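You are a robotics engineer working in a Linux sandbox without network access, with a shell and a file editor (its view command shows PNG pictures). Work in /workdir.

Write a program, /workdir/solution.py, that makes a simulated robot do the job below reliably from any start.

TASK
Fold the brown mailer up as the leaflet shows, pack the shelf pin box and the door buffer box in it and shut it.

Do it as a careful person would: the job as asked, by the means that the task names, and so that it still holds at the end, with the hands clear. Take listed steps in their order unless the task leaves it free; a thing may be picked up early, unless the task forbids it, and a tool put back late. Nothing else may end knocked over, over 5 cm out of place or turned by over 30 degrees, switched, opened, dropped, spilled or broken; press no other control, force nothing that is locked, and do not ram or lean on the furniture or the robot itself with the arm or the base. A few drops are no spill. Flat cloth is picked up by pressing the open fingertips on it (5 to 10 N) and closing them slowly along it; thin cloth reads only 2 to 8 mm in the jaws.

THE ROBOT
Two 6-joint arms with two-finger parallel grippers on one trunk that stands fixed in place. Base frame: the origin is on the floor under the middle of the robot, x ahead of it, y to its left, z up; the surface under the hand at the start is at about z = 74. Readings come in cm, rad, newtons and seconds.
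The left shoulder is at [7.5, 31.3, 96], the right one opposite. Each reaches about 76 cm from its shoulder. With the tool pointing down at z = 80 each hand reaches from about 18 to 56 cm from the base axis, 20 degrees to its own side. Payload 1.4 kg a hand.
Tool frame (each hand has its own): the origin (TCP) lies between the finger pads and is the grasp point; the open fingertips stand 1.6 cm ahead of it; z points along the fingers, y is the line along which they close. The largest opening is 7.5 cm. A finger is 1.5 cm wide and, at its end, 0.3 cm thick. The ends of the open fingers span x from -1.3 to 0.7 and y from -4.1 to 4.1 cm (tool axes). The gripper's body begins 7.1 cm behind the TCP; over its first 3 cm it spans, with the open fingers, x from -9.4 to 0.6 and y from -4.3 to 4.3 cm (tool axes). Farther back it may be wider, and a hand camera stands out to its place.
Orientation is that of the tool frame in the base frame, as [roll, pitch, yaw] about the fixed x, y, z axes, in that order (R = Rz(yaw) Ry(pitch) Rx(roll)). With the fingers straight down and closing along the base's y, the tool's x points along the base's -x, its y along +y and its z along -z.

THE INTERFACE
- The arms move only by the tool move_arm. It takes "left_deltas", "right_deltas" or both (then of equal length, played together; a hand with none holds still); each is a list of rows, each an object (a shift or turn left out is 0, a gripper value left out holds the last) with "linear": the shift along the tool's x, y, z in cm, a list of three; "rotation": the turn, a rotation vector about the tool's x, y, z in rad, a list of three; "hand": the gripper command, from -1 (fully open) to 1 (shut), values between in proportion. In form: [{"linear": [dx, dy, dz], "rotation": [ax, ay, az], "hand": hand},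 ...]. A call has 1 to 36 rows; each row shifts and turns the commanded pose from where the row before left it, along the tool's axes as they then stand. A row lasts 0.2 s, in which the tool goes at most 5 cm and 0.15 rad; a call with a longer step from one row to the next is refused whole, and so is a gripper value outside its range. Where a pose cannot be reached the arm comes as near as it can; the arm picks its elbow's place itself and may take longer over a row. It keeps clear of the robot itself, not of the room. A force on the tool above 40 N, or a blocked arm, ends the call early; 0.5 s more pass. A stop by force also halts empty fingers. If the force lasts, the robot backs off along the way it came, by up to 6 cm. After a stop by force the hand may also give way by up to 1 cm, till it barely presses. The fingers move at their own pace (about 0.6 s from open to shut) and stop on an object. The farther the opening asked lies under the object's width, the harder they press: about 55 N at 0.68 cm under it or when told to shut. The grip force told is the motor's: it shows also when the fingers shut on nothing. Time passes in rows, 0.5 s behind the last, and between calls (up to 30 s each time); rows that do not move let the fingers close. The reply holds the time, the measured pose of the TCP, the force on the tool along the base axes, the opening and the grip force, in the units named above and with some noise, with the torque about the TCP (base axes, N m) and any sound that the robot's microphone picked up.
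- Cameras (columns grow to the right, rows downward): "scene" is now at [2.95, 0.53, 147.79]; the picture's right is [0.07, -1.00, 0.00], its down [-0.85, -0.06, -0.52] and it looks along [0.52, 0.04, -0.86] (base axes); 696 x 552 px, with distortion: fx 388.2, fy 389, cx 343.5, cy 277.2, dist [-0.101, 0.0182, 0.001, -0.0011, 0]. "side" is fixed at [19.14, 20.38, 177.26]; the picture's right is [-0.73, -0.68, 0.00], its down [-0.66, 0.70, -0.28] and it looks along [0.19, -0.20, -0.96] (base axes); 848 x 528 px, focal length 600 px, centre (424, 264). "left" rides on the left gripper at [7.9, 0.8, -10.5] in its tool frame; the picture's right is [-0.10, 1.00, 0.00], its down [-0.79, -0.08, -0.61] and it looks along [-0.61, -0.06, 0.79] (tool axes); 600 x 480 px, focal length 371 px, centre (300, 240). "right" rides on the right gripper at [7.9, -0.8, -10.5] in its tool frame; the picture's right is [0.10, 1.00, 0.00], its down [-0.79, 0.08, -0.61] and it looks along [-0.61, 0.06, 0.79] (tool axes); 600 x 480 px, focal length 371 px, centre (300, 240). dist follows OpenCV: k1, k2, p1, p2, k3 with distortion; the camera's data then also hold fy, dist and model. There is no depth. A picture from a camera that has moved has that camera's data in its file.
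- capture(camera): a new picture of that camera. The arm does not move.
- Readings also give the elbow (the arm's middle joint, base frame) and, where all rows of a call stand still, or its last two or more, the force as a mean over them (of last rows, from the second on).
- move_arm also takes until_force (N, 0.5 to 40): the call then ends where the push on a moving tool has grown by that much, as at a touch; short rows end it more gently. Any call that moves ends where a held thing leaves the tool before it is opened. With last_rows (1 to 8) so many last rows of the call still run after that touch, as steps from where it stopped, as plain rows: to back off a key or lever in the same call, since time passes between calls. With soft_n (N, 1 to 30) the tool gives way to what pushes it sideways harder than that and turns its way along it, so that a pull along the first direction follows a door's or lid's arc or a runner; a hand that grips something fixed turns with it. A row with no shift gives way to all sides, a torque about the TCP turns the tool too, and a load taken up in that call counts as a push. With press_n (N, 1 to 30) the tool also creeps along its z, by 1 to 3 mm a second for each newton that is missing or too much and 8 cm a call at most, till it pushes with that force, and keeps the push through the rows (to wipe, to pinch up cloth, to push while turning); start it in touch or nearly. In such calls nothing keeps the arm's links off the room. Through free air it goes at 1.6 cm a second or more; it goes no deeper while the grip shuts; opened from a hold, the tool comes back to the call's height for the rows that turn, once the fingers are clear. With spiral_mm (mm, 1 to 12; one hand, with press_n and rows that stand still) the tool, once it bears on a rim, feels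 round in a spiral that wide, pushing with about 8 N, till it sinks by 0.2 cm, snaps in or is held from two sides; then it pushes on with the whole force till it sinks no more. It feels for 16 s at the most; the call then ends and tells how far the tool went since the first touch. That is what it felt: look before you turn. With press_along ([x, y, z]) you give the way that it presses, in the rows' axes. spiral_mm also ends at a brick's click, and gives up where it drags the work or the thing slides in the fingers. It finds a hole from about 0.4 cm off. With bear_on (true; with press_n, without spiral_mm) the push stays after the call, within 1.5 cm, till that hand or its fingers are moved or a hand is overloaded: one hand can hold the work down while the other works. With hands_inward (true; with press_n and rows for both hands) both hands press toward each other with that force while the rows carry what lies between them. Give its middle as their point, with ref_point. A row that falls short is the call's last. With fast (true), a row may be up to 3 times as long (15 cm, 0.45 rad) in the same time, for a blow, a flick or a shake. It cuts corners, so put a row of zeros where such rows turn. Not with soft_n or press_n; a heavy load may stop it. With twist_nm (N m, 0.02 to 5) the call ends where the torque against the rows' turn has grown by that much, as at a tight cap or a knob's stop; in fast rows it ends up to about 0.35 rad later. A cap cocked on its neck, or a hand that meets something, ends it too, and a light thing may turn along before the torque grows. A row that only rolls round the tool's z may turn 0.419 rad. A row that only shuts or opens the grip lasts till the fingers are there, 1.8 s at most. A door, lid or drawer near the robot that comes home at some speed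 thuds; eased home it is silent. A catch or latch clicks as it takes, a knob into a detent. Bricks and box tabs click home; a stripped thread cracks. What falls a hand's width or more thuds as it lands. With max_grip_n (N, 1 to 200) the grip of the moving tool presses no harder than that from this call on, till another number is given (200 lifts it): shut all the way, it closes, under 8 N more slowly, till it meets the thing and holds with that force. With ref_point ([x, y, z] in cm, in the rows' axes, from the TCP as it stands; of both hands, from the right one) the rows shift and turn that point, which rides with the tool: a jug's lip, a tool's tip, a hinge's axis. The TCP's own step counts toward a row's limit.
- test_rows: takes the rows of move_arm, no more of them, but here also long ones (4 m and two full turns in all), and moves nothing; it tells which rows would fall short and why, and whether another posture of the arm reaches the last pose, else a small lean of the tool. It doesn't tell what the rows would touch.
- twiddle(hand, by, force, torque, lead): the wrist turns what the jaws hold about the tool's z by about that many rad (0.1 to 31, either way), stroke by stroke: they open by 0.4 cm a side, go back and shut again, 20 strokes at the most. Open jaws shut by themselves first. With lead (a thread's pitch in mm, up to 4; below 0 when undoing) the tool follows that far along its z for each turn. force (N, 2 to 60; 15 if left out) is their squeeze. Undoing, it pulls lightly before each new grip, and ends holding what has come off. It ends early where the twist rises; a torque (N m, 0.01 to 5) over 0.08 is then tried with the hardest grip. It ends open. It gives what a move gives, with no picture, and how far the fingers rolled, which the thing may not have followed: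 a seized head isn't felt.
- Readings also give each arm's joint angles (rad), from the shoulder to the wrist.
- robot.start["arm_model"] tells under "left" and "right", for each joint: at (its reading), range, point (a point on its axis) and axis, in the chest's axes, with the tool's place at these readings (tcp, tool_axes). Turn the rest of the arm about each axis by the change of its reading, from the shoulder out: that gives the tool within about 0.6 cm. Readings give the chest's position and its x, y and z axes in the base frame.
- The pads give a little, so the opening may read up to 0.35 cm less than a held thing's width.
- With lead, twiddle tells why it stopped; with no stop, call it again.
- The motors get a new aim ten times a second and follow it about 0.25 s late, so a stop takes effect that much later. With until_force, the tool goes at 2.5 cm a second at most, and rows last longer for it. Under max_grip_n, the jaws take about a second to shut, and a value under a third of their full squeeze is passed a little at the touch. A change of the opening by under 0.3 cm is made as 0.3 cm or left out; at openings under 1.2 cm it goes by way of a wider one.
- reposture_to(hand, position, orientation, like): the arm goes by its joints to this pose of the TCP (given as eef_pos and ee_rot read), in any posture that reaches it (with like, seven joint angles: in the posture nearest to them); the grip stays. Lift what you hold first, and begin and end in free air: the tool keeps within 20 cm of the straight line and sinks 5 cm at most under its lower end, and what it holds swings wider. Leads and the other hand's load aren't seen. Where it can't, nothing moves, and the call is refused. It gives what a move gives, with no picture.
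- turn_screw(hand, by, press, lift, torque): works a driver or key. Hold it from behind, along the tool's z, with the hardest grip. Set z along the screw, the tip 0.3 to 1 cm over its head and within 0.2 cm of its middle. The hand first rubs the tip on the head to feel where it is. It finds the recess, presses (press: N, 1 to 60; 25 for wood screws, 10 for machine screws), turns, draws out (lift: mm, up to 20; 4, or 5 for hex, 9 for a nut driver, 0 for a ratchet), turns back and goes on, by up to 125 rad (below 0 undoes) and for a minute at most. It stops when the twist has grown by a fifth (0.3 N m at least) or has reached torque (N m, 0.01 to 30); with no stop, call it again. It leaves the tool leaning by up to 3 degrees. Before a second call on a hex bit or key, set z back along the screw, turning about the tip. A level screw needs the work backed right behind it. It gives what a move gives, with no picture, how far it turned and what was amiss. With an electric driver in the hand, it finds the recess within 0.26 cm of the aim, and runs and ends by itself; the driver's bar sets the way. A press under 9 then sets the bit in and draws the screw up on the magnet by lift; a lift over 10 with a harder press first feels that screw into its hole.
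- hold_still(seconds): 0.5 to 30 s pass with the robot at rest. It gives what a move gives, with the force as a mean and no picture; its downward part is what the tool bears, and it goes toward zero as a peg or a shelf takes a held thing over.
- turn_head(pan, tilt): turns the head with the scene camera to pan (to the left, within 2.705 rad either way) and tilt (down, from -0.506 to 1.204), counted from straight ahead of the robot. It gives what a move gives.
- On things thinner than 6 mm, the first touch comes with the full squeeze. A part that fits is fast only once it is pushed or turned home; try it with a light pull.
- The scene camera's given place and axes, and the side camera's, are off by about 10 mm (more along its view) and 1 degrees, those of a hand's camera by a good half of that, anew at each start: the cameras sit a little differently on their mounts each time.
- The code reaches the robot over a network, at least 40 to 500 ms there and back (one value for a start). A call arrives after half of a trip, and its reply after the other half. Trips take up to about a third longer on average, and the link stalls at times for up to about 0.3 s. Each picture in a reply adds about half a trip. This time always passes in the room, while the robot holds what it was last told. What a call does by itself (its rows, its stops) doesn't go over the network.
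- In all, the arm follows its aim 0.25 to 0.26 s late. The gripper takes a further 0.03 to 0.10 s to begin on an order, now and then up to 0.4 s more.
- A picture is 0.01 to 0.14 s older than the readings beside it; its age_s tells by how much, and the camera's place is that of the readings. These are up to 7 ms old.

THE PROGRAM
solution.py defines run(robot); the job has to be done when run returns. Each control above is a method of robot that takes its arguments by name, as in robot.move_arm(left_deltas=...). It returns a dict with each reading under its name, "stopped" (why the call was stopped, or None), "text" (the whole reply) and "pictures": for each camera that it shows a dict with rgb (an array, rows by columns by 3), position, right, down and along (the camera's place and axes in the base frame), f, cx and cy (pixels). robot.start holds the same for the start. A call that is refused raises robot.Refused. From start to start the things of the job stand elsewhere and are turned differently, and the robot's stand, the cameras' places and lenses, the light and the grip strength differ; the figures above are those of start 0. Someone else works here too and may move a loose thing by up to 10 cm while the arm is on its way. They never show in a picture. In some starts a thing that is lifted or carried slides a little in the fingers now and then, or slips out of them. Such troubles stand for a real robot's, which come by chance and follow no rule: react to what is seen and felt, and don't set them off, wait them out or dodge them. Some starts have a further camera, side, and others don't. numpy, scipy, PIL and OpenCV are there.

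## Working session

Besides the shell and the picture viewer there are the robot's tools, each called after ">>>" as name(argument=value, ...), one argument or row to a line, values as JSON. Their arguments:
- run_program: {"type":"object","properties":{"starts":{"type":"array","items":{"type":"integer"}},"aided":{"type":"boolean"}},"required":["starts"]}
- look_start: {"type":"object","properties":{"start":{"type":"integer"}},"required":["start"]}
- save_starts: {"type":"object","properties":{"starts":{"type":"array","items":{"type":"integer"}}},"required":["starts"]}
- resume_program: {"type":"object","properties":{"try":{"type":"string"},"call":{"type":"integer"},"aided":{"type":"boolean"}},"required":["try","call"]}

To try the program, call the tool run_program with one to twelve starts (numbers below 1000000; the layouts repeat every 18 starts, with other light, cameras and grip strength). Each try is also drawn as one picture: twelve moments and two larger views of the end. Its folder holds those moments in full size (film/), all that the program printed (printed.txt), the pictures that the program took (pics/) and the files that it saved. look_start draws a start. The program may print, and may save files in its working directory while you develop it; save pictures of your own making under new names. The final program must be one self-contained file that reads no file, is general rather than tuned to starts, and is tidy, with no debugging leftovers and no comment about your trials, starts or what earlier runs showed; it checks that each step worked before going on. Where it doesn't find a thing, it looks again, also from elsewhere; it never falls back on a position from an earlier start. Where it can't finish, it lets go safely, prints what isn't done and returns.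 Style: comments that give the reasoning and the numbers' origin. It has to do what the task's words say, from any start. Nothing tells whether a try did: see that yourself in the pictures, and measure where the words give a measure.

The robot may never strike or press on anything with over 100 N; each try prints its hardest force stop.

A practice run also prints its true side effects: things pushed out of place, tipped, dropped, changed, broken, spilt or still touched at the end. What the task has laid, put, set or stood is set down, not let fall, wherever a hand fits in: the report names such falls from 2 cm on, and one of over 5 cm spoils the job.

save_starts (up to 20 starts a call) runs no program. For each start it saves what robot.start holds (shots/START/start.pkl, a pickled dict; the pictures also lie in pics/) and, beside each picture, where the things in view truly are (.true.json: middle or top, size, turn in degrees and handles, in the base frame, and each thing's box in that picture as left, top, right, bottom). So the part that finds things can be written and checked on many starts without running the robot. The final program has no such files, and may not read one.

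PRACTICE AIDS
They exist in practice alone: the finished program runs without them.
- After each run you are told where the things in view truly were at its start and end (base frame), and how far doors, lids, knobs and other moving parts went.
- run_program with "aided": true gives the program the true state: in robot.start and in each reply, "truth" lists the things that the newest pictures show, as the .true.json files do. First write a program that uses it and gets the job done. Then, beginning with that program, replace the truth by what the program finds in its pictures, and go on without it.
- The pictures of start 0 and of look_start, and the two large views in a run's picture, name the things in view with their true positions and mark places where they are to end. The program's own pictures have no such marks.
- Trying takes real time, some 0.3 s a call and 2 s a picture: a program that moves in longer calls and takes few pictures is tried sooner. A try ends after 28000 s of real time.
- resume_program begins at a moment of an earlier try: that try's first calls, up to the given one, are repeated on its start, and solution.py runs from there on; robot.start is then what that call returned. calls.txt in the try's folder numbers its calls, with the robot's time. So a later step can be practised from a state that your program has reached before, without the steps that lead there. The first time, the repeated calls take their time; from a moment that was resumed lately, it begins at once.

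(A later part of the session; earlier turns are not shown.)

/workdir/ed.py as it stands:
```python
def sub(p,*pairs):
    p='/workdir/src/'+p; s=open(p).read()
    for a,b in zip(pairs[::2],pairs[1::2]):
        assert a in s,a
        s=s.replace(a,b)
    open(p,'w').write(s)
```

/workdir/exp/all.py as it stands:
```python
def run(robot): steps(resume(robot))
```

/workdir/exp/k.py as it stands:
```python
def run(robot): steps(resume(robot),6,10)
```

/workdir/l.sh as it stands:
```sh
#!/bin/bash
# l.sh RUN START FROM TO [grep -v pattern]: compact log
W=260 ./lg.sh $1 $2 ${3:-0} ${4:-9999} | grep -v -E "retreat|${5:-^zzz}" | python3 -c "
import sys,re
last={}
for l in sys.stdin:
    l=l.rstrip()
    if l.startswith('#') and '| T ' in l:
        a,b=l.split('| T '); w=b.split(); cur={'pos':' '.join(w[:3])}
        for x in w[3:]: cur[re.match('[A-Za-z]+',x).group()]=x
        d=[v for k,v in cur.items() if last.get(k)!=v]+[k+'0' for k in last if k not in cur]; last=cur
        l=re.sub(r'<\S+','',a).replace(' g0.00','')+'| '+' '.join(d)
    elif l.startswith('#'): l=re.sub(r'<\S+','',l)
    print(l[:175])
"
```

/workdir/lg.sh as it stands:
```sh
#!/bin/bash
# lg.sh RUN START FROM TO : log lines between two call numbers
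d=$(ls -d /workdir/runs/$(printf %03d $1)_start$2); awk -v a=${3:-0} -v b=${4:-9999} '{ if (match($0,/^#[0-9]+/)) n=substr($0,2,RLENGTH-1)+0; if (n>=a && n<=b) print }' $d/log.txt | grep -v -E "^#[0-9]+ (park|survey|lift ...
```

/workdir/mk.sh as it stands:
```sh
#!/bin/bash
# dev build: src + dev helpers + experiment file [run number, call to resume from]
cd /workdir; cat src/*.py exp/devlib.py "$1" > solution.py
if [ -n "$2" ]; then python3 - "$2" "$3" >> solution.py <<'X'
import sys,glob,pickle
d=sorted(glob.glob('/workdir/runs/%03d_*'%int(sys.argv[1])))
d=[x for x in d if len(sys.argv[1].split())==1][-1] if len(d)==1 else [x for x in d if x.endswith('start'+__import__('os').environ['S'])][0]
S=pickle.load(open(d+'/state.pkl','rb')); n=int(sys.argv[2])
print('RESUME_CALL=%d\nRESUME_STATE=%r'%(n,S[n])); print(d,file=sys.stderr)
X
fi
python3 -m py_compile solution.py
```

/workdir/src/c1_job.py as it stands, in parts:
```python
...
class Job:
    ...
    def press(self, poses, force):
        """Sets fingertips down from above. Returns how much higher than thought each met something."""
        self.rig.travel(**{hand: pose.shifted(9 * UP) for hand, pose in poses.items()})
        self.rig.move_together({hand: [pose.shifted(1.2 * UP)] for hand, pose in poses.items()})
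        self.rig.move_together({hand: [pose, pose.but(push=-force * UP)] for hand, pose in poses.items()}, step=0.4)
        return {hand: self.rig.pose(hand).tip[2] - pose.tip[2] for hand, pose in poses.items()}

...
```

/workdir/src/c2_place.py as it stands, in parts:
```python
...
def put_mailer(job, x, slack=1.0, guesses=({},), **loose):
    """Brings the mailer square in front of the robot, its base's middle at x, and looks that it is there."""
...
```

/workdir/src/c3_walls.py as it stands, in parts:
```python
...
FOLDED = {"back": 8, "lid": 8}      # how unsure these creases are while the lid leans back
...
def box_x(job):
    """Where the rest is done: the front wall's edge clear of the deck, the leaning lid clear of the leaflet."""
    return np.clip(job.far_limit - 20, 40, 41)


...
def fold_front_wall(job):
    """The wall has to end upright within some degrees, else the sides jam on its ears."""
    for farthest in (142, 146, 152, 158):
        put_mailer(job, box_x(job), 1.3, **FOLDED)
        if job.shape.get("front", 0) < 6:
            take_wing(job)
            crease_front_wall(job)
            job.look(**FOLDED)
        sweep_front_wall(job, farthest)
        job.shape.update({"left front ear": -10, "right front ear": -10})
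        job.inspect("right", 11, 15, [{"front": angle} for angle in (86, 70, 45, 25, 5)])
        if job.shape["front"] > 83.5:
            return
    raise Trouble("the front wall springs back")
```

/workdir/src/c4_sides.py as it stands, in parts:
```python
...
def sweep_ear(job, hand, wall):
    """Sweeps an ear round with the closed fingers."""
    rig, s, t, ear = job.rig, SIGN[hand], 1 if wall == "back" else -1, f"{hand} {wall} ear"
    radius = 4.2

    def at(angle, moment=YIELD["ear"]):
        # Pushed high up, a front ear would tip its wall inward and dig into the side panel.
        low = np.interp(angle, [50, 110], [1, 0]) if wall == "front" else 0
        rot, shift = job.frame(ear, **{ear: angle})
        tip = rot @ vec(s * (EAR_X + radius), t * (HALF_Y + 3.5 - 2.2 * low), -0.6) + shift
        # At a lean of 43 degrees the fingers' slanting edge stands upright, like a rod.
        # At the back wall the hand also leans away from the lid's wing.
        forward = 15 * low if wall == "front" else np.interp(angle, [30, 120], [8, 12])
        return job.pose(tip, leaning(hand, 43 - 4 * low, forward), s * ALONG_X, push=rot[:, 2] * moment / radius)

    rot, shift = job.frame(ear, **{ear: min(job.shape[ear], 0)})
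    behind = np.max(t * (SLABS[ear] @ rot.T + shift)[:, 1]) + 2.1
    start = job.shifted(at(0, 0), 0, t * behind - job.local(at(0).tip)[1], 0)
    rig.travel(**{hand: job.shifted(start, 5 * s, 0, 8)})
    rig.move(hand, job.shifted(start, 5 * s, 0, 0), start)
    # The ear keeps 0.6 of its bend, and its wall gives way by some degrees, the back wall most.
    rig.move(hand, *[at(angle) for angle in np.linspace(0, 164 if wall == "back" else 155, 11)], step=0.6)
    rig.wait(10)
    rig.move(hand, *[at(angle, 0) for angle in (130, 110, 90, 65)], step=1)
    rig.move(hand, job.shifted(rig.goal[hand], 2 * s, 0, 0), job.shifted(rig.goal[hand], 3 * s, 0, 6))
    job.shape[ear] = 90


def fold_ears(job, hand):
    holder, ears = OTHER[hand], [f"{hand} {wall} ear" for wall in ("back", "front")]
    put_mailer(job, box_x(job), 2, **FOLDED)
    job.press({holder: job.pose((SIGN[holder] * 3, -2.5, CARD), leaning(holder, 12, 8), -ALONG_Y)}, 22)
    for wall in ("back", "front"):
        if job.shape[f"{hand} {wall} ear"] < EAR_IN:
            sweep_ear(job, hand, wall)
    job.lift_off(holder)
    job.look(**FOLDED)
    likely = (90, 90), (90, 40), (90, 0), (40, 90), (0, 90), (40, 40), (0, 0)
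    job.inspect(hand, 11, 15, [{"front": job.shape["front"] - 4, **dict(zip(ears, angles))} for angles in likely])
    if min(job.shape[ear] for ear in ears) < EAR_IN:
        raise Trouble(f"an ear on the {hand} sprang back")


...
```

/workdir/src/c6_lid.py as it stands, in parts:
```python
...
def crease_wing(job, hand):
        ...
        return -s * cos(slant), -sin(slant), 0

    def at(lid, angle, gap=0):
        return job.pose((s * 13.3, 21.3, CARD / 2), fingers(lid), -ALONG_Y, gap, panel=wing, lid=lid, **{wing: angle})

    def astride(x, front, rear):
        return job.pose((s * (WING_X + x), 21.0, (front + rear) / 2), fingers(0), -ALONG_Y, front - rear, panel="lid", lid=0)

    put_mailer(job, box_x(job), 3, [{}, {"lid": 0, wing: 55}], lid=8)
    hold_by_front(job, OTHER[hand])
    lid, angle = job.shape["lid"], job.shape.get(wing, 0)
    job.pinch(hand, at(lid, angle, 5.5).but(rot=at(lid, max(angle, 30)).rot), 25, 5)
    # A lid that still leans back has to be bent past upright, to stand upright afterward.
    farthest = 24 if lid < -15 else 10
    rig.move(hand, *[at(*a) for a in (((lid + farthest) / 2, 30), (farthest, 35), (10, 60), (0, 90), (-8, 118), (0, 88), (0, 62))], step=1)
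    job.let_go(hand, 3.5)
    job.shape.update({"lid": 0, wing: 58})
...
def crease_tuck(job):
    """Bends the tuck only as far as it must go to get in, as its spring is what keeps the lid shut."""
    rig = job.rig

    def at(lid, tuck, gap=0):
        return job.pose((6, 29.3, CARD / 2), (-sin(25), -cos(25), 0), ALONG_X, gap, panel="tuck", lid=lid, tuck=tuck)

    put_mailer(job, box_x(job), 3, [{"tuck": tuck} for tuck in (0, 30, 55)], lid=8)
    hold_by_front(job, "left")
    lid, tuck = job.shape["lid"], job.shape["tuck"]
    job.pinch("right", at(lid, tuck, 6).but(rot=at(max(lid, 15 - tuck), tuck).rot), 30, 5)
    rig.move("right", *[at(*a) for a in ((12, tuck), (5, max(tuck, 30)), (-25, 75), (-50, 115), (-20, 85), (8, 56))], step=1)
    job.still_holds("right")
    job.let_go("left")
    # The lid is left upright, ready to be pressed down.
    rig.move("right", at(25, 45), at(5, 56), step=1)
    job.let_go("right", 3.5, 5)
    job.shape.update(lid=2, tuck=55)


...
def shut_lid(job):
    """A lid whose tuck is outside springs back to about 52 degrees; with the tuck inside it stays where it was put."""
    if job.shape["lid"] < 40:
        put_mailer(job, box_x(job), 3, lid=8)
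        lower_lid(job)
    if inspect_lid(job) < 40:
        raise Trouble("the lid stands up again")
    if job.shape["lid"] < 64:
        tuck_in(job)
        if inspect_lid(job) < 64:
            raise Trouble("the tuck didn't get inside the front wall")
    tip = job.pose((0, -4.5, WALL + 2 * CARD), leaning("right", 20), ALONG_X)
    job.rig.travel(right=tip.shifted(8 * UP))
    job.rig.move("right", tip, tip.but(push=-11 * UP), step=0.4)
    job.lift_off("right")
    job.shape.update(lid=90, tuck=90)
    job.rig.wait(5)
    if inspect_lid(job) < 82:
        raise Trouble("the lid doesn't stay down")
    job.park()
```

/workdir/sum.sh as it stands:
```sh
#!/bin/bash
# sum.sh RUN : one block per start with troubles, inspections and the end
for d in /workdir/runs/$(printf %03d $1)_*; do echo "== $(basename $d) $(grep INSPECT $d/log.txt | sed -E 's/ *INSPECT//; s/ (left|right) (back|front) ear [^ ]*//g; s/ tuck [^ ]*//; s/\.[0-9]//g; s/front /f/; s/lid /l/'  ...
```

```bash
cd /workdir && python3 - <<'X'
from ed import sub
sub('c4_sides.py','''np.interp(angle, [30, 120], [8, 12])''','''np.interp(angle, [60, 130], [18, 10])''')
X
./mk.sh exp/all.py; python3 dry.py 4 v | grep sweep_ear | sed -n '1,4p;11,14p'; python3 reach.py 4 5
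```

```text
4 sweep_ear:1313<fold_ears:1329 marg 10.1 rj4 | tab 12.1 rcam | plat 11.8 r | card 11.8 rbody/right wing | fing 6.9 r/right wing | hands 20.4  | leaf 17.5 r
4 sweep_ear:1314<fold_ears:1329 marg 28.9 rj6 | tab 4.1 rcam | plat 25.7 r | leaf 12.6 r | card 3.4 rbody/right wing | fing 0.6 r/right wing | hands 14.4 
4 sweep_ear:1316<fold_ears:1329 marg 37.7 rj6 | tab 4.1 rcam | plat 19.7 r | leaf 13.1 r | card 2.1 rbody/right wing | fing 1.0 r/right wing | hands 6.6 
4 sweep_ear:1318<fold_ears:1329 marg 42.7 rj6 | tab 5.4 rcam | plat 19.7 r | leaf 17.9 r | card 2.5 rbody/right wing | fing 2.5 r/back | hands 7.1 
4 sweep_ear:1313<fold_ears:1329 marg 10.1 lj4 | tab 12.1 lcam | plat 11.9 l | card 12.8 lbody/left wing | fing 7.9 l/left wing | hands 20.4  | leaf 16.9 l
4 sweep_ear:1314<fold_ears:1329 marg 31.3 lj6 | tab 4.1 lcam | plat 26.8 l | leaf 12.1 l | card 4.4 lbody/left wing | fing 0.8 l/left wing | hands 14.4 
4 sweep_ear:1316<fold_ears:1329 marg 39.7 lj6 | tab 4.1 lcam | plat 20.1 l | leaf 12.6 l | card 3.3 lbody/left wing | fing 1.1 l/left wing | hands 6.6 
4 sweep_ear:1318<fold_ears:1329 marg 44.7 lj6 | tab 5.4 lcam | plat 20.2 l | leaf 17.6 l | card 3.7 lbody/left wing | fing 2.5 l/back | hands 7.1 
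[(0, -90), (2.5, -90), (-2.5, -90), (0, -98), (0, -82), (2.5, -98), (-2.5, -82), (-2.5, -98), (2.5, -82)]
4 fold in the right ears       ....... ....... ....... 0-..... ....... 0-..... ....... 0-..... ....... ['rdeck sweep_ear:1314']
5 fold in the left ears        ....... ....... ....... ....... 00-.... ....... 00-.... ....... 00-.... ['ldeck sweep_ear:1314']
```

```bash
cd /workdir && python3 - <<'X'
from ed import sub
sub('c4_sides.py','[:, 1]) + 2.1','[:, 1]) + 1.9','''    put_mailer(job, box_x(job), 2, **FOLDED)
    job.press({holder''','''    put_mailer(job, box_x(job), 1.6, **FOLDED)
    job.press({holder''')
sub('c3_walls.py','far_limit - 20, 40, 41)','far_limit - 20, 40.2, 40.7)','put_mailer(job, box_x(job), 1.3, **FOLDED)','put_mailer(job, box_x(job), 1.1, **FOLDED)')
sub('c5_pack.py','put_mailer(job, box_x(job), 3, lid=8)','put_mailer(job, box_x(job), 1.4, lid=8)')
sub('c6_lid.py','box_x(job), 3, [{}, {"lid": 0','box_x(job), 1.8, [{}, {"lid": 0','box_x(job), 3, [{"tuck"','box_x(job), 2.2, [{"tuck"','box_x(job), 3, lid=8','box_x(job), 2.2, lid=8')
X
echo 'def run(robot): steps(resume(robot),4,10)' > exp/k.py; S=777 ./mk.sh exp/k.py 71 122
```

```text
/workdir/runs/071_start777
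```

>>> resume_program(
  try="071_start777",
  call=122,
  aided=true,
)

```text
start 777: the program ran to its end; ended at 725 s after 131 calls; force stops 0; side effects: none; picture: runs/072_start777/film.png
truly, at the start (base frame, cm): brown mailer middle [44.5, 13.1, 74.1], turned -78.0 degrees; shelf pin box middle [53.0, 47.8, 74.9], turned 116.0 degrees; brown mailer inside top [44.9, 13.2, 74.3], turned -78.0 degrees; door buffer box middle [44.9, -29.7, 74.9], turned -117.0 degrees; brown mailer left front ear middle [32.3, 24.3, 74.1], turned to -0.0 degrees (shut 90.0, open 0.0); brown mailer left outer wall middle [41.6, 26.8, 74.1], turned to 0.0 degrees (shut 90.0, open 0.0); brown mailer left wall top middle [40.9, 30.2, 74.1], turned to 0.0 degrees (shut 90.0, open 0.0); brown mailer left inner wall middle [40.2, 33.6, 74.1], turned to 0.0 degrees (shut 90.0, open 0.0); brown mailer front wall middle [35.0, 11.1, 74.1], turned to 0.0 degrees (shut 90.0, open 0.0); brown mailer left back ear middle [51.2, 28.3, 74.1], turned to 0.0 degrees (shut 90.0, open 0.0); brown mailer back wall middle [54.2, 15.2, 74.1], turned to -0.0 degrees (shut 90.0, open 0.0); brown mailer right front ear middle [37.9, -2.1, 74.1], turned to -0.0 degrees (shut 90.0, open 0.0); brown mailer right outer wall middle [47.5, -0.6, 74.1], turned to 0.0 degrees (shut 90.0, open 0.0); brown mailer left lid wing middle [61.2, 29.0, 74.1], turned to 0.0 degrees (shut 90.0, open 0.0); brown mailer right wall top middle [48.2, -4.0, 74.1], turned to 0.0 degrees (shut 90.0, open 0.0); brown mailer lid middle [63.6, 17.2, 74.1], turned to -0.0 degrees (shut 90.0, open 0.0)
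truly, at the end (base frame, cm): brown mailer middle [43.0, 1.7, 74.1], turned -94.0 degrees; shelf pin box middle [37.5, 39.9, 74.9], turned 114.0 degrees; brown mailer inside top [43.4, 1.7, 74.3], turned -94.0 degrees; door buffer box middle [37.0, -40.4, 74.9], turned -121.0 degrees; brown mailer left front ear middle [40.1, 12.4, 77.2], turned to 89.6 degrees (shut 90.0, open 0.0); brown mailer left wall top middle [43.8, 12.2, 80.4], turned to 91.2 degrees (shut 90.0, open 0.0)
truly, parts that move: brown mailer left front ear turns from 90 (shut) to 0 (open) degrees: -0 at the start, -25.7 to 161.4 on the way, 89.6 at the end; brown mailer left outer wall turns from 90 (shut) to 0 (open) degrees: 0 at the start, 0 to 90.4 on the way, 89.6 at the end; brown mailer left wall top turns from 90 (shut) to 0 (open) degrees: 0 at the start, -0.1 to 99.2 on the way, 91.2 at the end; brown mailer left inner wall turns from 90 (shut) to 0 (open) degrees: 0 at the start, 0 to 109.2 on the way, 88.2 at the end; brown mailer front wall turns from 90 (shut) to 0 (open) degrees: 0 at the start, 0 to 145.6 on the way, 89.3 at the end; brown mailer left back ear turns from 90 (shut) to 0 (open) degrees: 0 at the start, -22.8 to 154.2 on the way, 89.6 at the end; brown mailer back wall turns from 90 (shut) to 0 (open) degrees: -0 at the start, -0 to 144.6 on the way, 89.1 at the end; brown mailer right front ear turns from 90 (shut) to 0 (open) degrees: -0 at the start, -25.7 to 152.9 on the way, 89.6 at the end
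```

```bash
cd /workdir && ./l.sh 72 777 | grep -E "sweep_ear|INSP|raise_side.*g5|STEP|Trouble|TEXT" | grep -E "\| .|INSP|Trouble|TEXT" | cut -c1-125
```

```text
#131 sweep_ear r 6.3,6.5,4.3 e-0.3,0.8,0.3 F2,-4,1 | b66 E-12,-10,-12,159
#133 sweep_ear r 12.7,4.1,4.1 e-0.2,-0.1,-0.4 F-2,3,-1 | E-12,-10,-12,95
#137 sweep_ear r 6.6,-5.0,3.5 e-0.4,-0.6,-0.2 F2,-0,-0 | f77 E-12,-10,153,95
#139 sweep_ear r 12.6,-3.3,1.9 e-0.3,-0.1,-0.2 F-2,2,-3 | E-12,-10,91,95
  INSPECT front 76.7(76.8) right back ear 90.1(94.8) right front ear 90.6(91.2)
#155 sweep_ear l -6.7,6.6,4.2 e-0.1,0.3,0.1 F-1,-5,2 | b59 E-12,154,91,95
#157 sweep_ear l -13.1,4.6,4.3 e-0.1,-0.2,-0.4 F0,2,-1 | E-12,92,91,95
#161 sweep_ear l -7.0,-6.1,3.7 e0.0,-1.0,-0.5 F-0,5,-1 | f75 E161,92,91,95
#163 sweep_ear l -12.8,-4.1,2.5 e0.1,-0.4,-0.3 F1,4,-1 | E96,92,91,95
  INSPECT front 73.3(75.3) left back ear 90.0(92.0) left front ear 90.8(96.5)
  INSPECT front 85.9(85.9)
#196 raise_side r 13.6,0.7,10.6 e-0.7,0.2,0.0 F3,-4,0 g5.49 | 43.0 1.2 -92 R86,7,6
   TEXT 203 heard: click, click
#224 raise_side l -13.9,0.2,10.4 e0.4,-0.3,-0.2 F-3,-4,0 g5.46 | 43.0 1.4 -94 E96,89,90,90 L86,7,7 R90,82,98
   TEXT 233 heard: click, click
```

```bash
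cd /workdir && n=$(./lg.sh 71 30005 | grep -m1 "STEP pack" | grep -o "#[0-9]*" | tr -d '#'); echo $n; echo 'def run(robot): steps(resume(robot),10,16)' > exp/k.py; S=30005 ./mk.sh exp/k.py 71 $n
```

```text
259/workdir/runs/071_start30005
```

>>> resume_program(
  try="071_start30005",
  call=259,
  aided=true,
)

```text
start 30005: the program ran to its end; ended at 1214 s after 151 calls; force stops 0; side effects: none; picture: runs/073_start30005/film.png
truly, at the start (base frame, cm): brown mailer middle [31.5, -2.2, 74.1], turned -59.0 degrees; shelf pin box middle [46.4, 26.7, 74.9], turned -2.0 degrees; brown mailer inside top [31.8, -2.0, 74.3], turned -59.0 degrees; door buffer box middle [64.1, -38.9, 74.9], turned -102.0 degrees; brown mailer left back ear middle [32.9, 14.3, 74.1], turned to 0.0 degrees (shut 90.0, open 0.0); brown mailer back wall middle [39.9, 2.8, 74.1], turned to -0.0 degrees (shut 90.0, open 0.0); brown mailer left outer wall middle [24.3, 9.9, 74.1], turned to 0.0 degrees (shut 90.0, open 0.0); brown mailer left wall top middle [22.5, 12.9, 74.1], turned to 0.0 degrees (shut 90.0, open 0.0); brown mailer left lid wing middle [42.2, 18.2, 74.1], turned to 0.0 degrees (shut 90.0, open 0.0); brown mailer left inner wall middle [20.8, 15.8, 74.1], turned to 0.0 degrees (shut 90.0, open 0.0); brown mailer lid middle [48.2, 7.7, 74.1], turned to -0.0 degrees (shut 90.0, open 0.0); brown mailer left front ear middle [16.3, 4.5, 74.1], turned to -0.0 degrees (shut 90.0, open 0.0); brown mailer front wall middle [23.0, -7.2, 74.1], turned to 0.0 degrees (shut 90.0, open 0.0); brown mailer right back ear middle [46.6, -8.9, 74.1], turned to 0.0 degrees (shut 90.0, open 0.0); brown mailer right outer wall middle [38.6, -14.2, 74.1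], turned to 0.0 degrees (shut 90.0, open 0.0); brown mailer tuck flap middle [56.2, 12.4, 74.1], turned to -0.0 degrees (shut 90.0, open 0.0)
truly, at the end (base frame, cm): brown mailer middle [42.8, 0.1, 74.1], turned -81.0 degrees; shelf pin box middle [42.1, 4.0, 75.2], turned -82.0 degrees; brown mailer inside top [43.2, 0.1, 74.3], turned -81.0 degrees; door buffer box middle [43.4, -4.6, 75.2], turned -82.0 degrees; brown mailer left wall top middle [41.2, 10.5, 80.4], turned to 92.1 degrees (shut 90.0, open 0.0)
truly, parts that move: brown mailer left back ear turns from 90 (shut) to 0 (open) degrees: 0 at the start, -6.9 to 143.6 on the way, 89.6 at the end; brown mailer back wall turns from 90 (shut) to 0 (open) degrees: -0 at the start, -0 to 138.2 on the way, 90.9 at the end; brown mailer left outer wall turns from 90 (shut) to 0 (open) degrees: 0 at the start, 0 to 90.4 on the way, 89.6 at the end; brown mailer left wall top turns from 90 (shut) to 0 (open) degrees: 0 at the start, -0.1 to 99 on the way, 92.1 at the end; brown mailer left lid wing turns from 90 (shut) to 0 (open) degrees: 0 at the start, 0 to 172 on the way, 100.2 at the end; brown mailer left inner wall turns from 90 (shut) to 0 (open) degrees: 0 at the start, 0 to 109.1 on the way, 87.2 at the end; brown mailer lid turns from 90 (shut) to 0 (open) degrees: -0 at the start, -73.5 to 89.4 on the way, 89.4 at the end; brown mailer left front ear turns from 90 (shut) to 0 (open) degrees: -0 at the start, -18 to 153.1 on the way, 89.6 at the end
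```

```bash
cd /workdir && ./l.sh 73 30005 | head -16 | cut -c1-170; ./sum.sh 73
```

```text
#260 wait 0.5 | 44.6 2.0 -98 f89 b89 l-41 E90,90,90,90 L90,92,87 R90,90,89 W0,20
STEP pack the shelf pin box #260 t799 T 44.6 2.0 -98 f89 b89 l-41 E90,90,90,90 L90,92,87 R90,90,89 W0,20 s[37.7, 40.4, 74.9]2 d[38.2, -40.7, 74.9]-99
  LOOK 43.0 1.9 -98 f90 b90 l-50 E90,90,90,90 L90,90,90 R90,90,90 W0,18 | T 44.6 2.0 -98 f89 b89 l-41 E90,90,90,90 L90,92,87 R90,90,89 W0,20
#262 hold_by_front l -10.8,-7.0,21.3 e-0.0,-0.4,-0.2 F0,1,1 g3.99 | 
#263 pinch l -10.8,-7.0,9.2 e-0.0,-0.4,-0.3 F-0,-1,2 g3.99 | 
#264 pinch l -6.4,-6.9,3.9 e0.1,-0.3,-0.1 F0,-0,2 g3.99 | 
#265 shut l -6.4,-7.0,3.8 e0.1,-0.3,-0.2 F-1,1,2 g0.25 | f90
#266 hold_by_front l -6.5,-6.8,3.8 e-0.0,-0.1,-0.2 F-1,-2,13 g0.25 | 44.6 2.1 -97
#267 tow_mailer l -6.5,-6.3,3.9 e-0.0,0.3,-0.1 F-1,2,8 g0.25 | 43.0 0.2 -89
#268 let_go l -6.6,-6.8,3.6 e-0.1,-0.2,-0.4 F-2,-2,1 g3.04 | 42.9 0.2 -89
#269 let_go l -11.5,-7.0,9.6 e-0.1,-0.3,-0.7 F1,1,-2 g3.04 | 
  LOOK 41.3 0.2 -90 f90 b90 l-50 E90,90,90,90 L90,90,90 R90,90,90 W0,18 | T 42.9 0.2 -89 f90 b89 l-41 E90,90,90,90 L90,92,87 R90,90,89 W0,20
  ITEM shelf ([36.4, 40.2, 76.2], 0, True) | s[37.7, 40.4, 74.9]2 d[38.2, -40.7, 74.9]-99
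  ITEM shelf ([36.5, 40.4, 75.9], 1, True) | s[37.7, 40.4, 74.9]2 d[38.2, -40.7, 74.9]-99
#274 hover l -40.2,-5.3,10.3 e0.1,-0.6,-0.2 F1,-4,0 g7.50 | s[37.7, 40.4, 74.9]2 d[38.2, -40.7, 74.9]-99
  ITEM shelf ([36.1, 40.6, 75.9], 1, True) | s[37.7, 40.4, 74.9]2 d[38.2, -40.7, 74.9]-99
== 073_start30005  l52(51) l70(70) l85(89)
END [] #410 t1214 T 42.8 0.1 -81 f90 b91 l89 t90 E90,90,90,90 L90,92,87 R90,90,90 W100,100 s[42.1, 4.0, 75.2]-82 d[43.4, -4.6, 75.2]-82
```

```bash
cd /workdir && ./mk.sh exp/all.py && python3 dry.py 2 6 13 | tail -30 | cut -c1-170
```

```text
2 park:789<survey:53 marg 4.4 lj4
2 curl_wing:1128<<genexpr>:1162<take_wing:1162 hands 6.3 
2 scoop_wing:1139<take_wing:1164<fold_back_wall:1183 hands 6.8 
2 fold_back_wall:1202 card 0.7 lbody/lid
2 sweep:1255<sweep_front_wall:1262<fold_front_wall:1282 hands 4.2 
2 sweep:1255<sweep_front_wall:1263<fold_front_wall:1282 hands 4.2 
2 sweep:1255<sweep_front_wall:1265<fold_front_wall:1282 hands 3.6 
2 sweep:1255<sweep_front_wall:1268<fold_front_wall:1282 hands 3.7 
2 lift_off:835<sweep_front_wall:1269<fold_front_wall:1282 hands 4.2 
2 fold_front_wall:1284 hands 3.2 
2 sweep_ear:1316<fold_ears:1329 hands 6.6 
2 crease_wing:1582 hands 5.4 
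2 crease_tuck:1608 card 0.0 rbody/tuck | hands 5.7 
2 lower_lid:1632<shut_lid:1679 card 0.1 rbody/tuck
2 lower_lid:1634<shut_lid:1679 card 0.2 rbody/tuck
2 tuck_in:1659<shut_lid:1683 card 0.7 lbody/lid
2 tuck_in:1661<shut_lid:1683 card 0.7 lbody/lid | hands 4.0 
2 tuck_in:1663<shut_lid:1683 card 0.8 lbody/lid | hands 6.3 
2 dry ok, about 799 s
6 dry ok, about 854 s
13 dry ok, about 779 s
```

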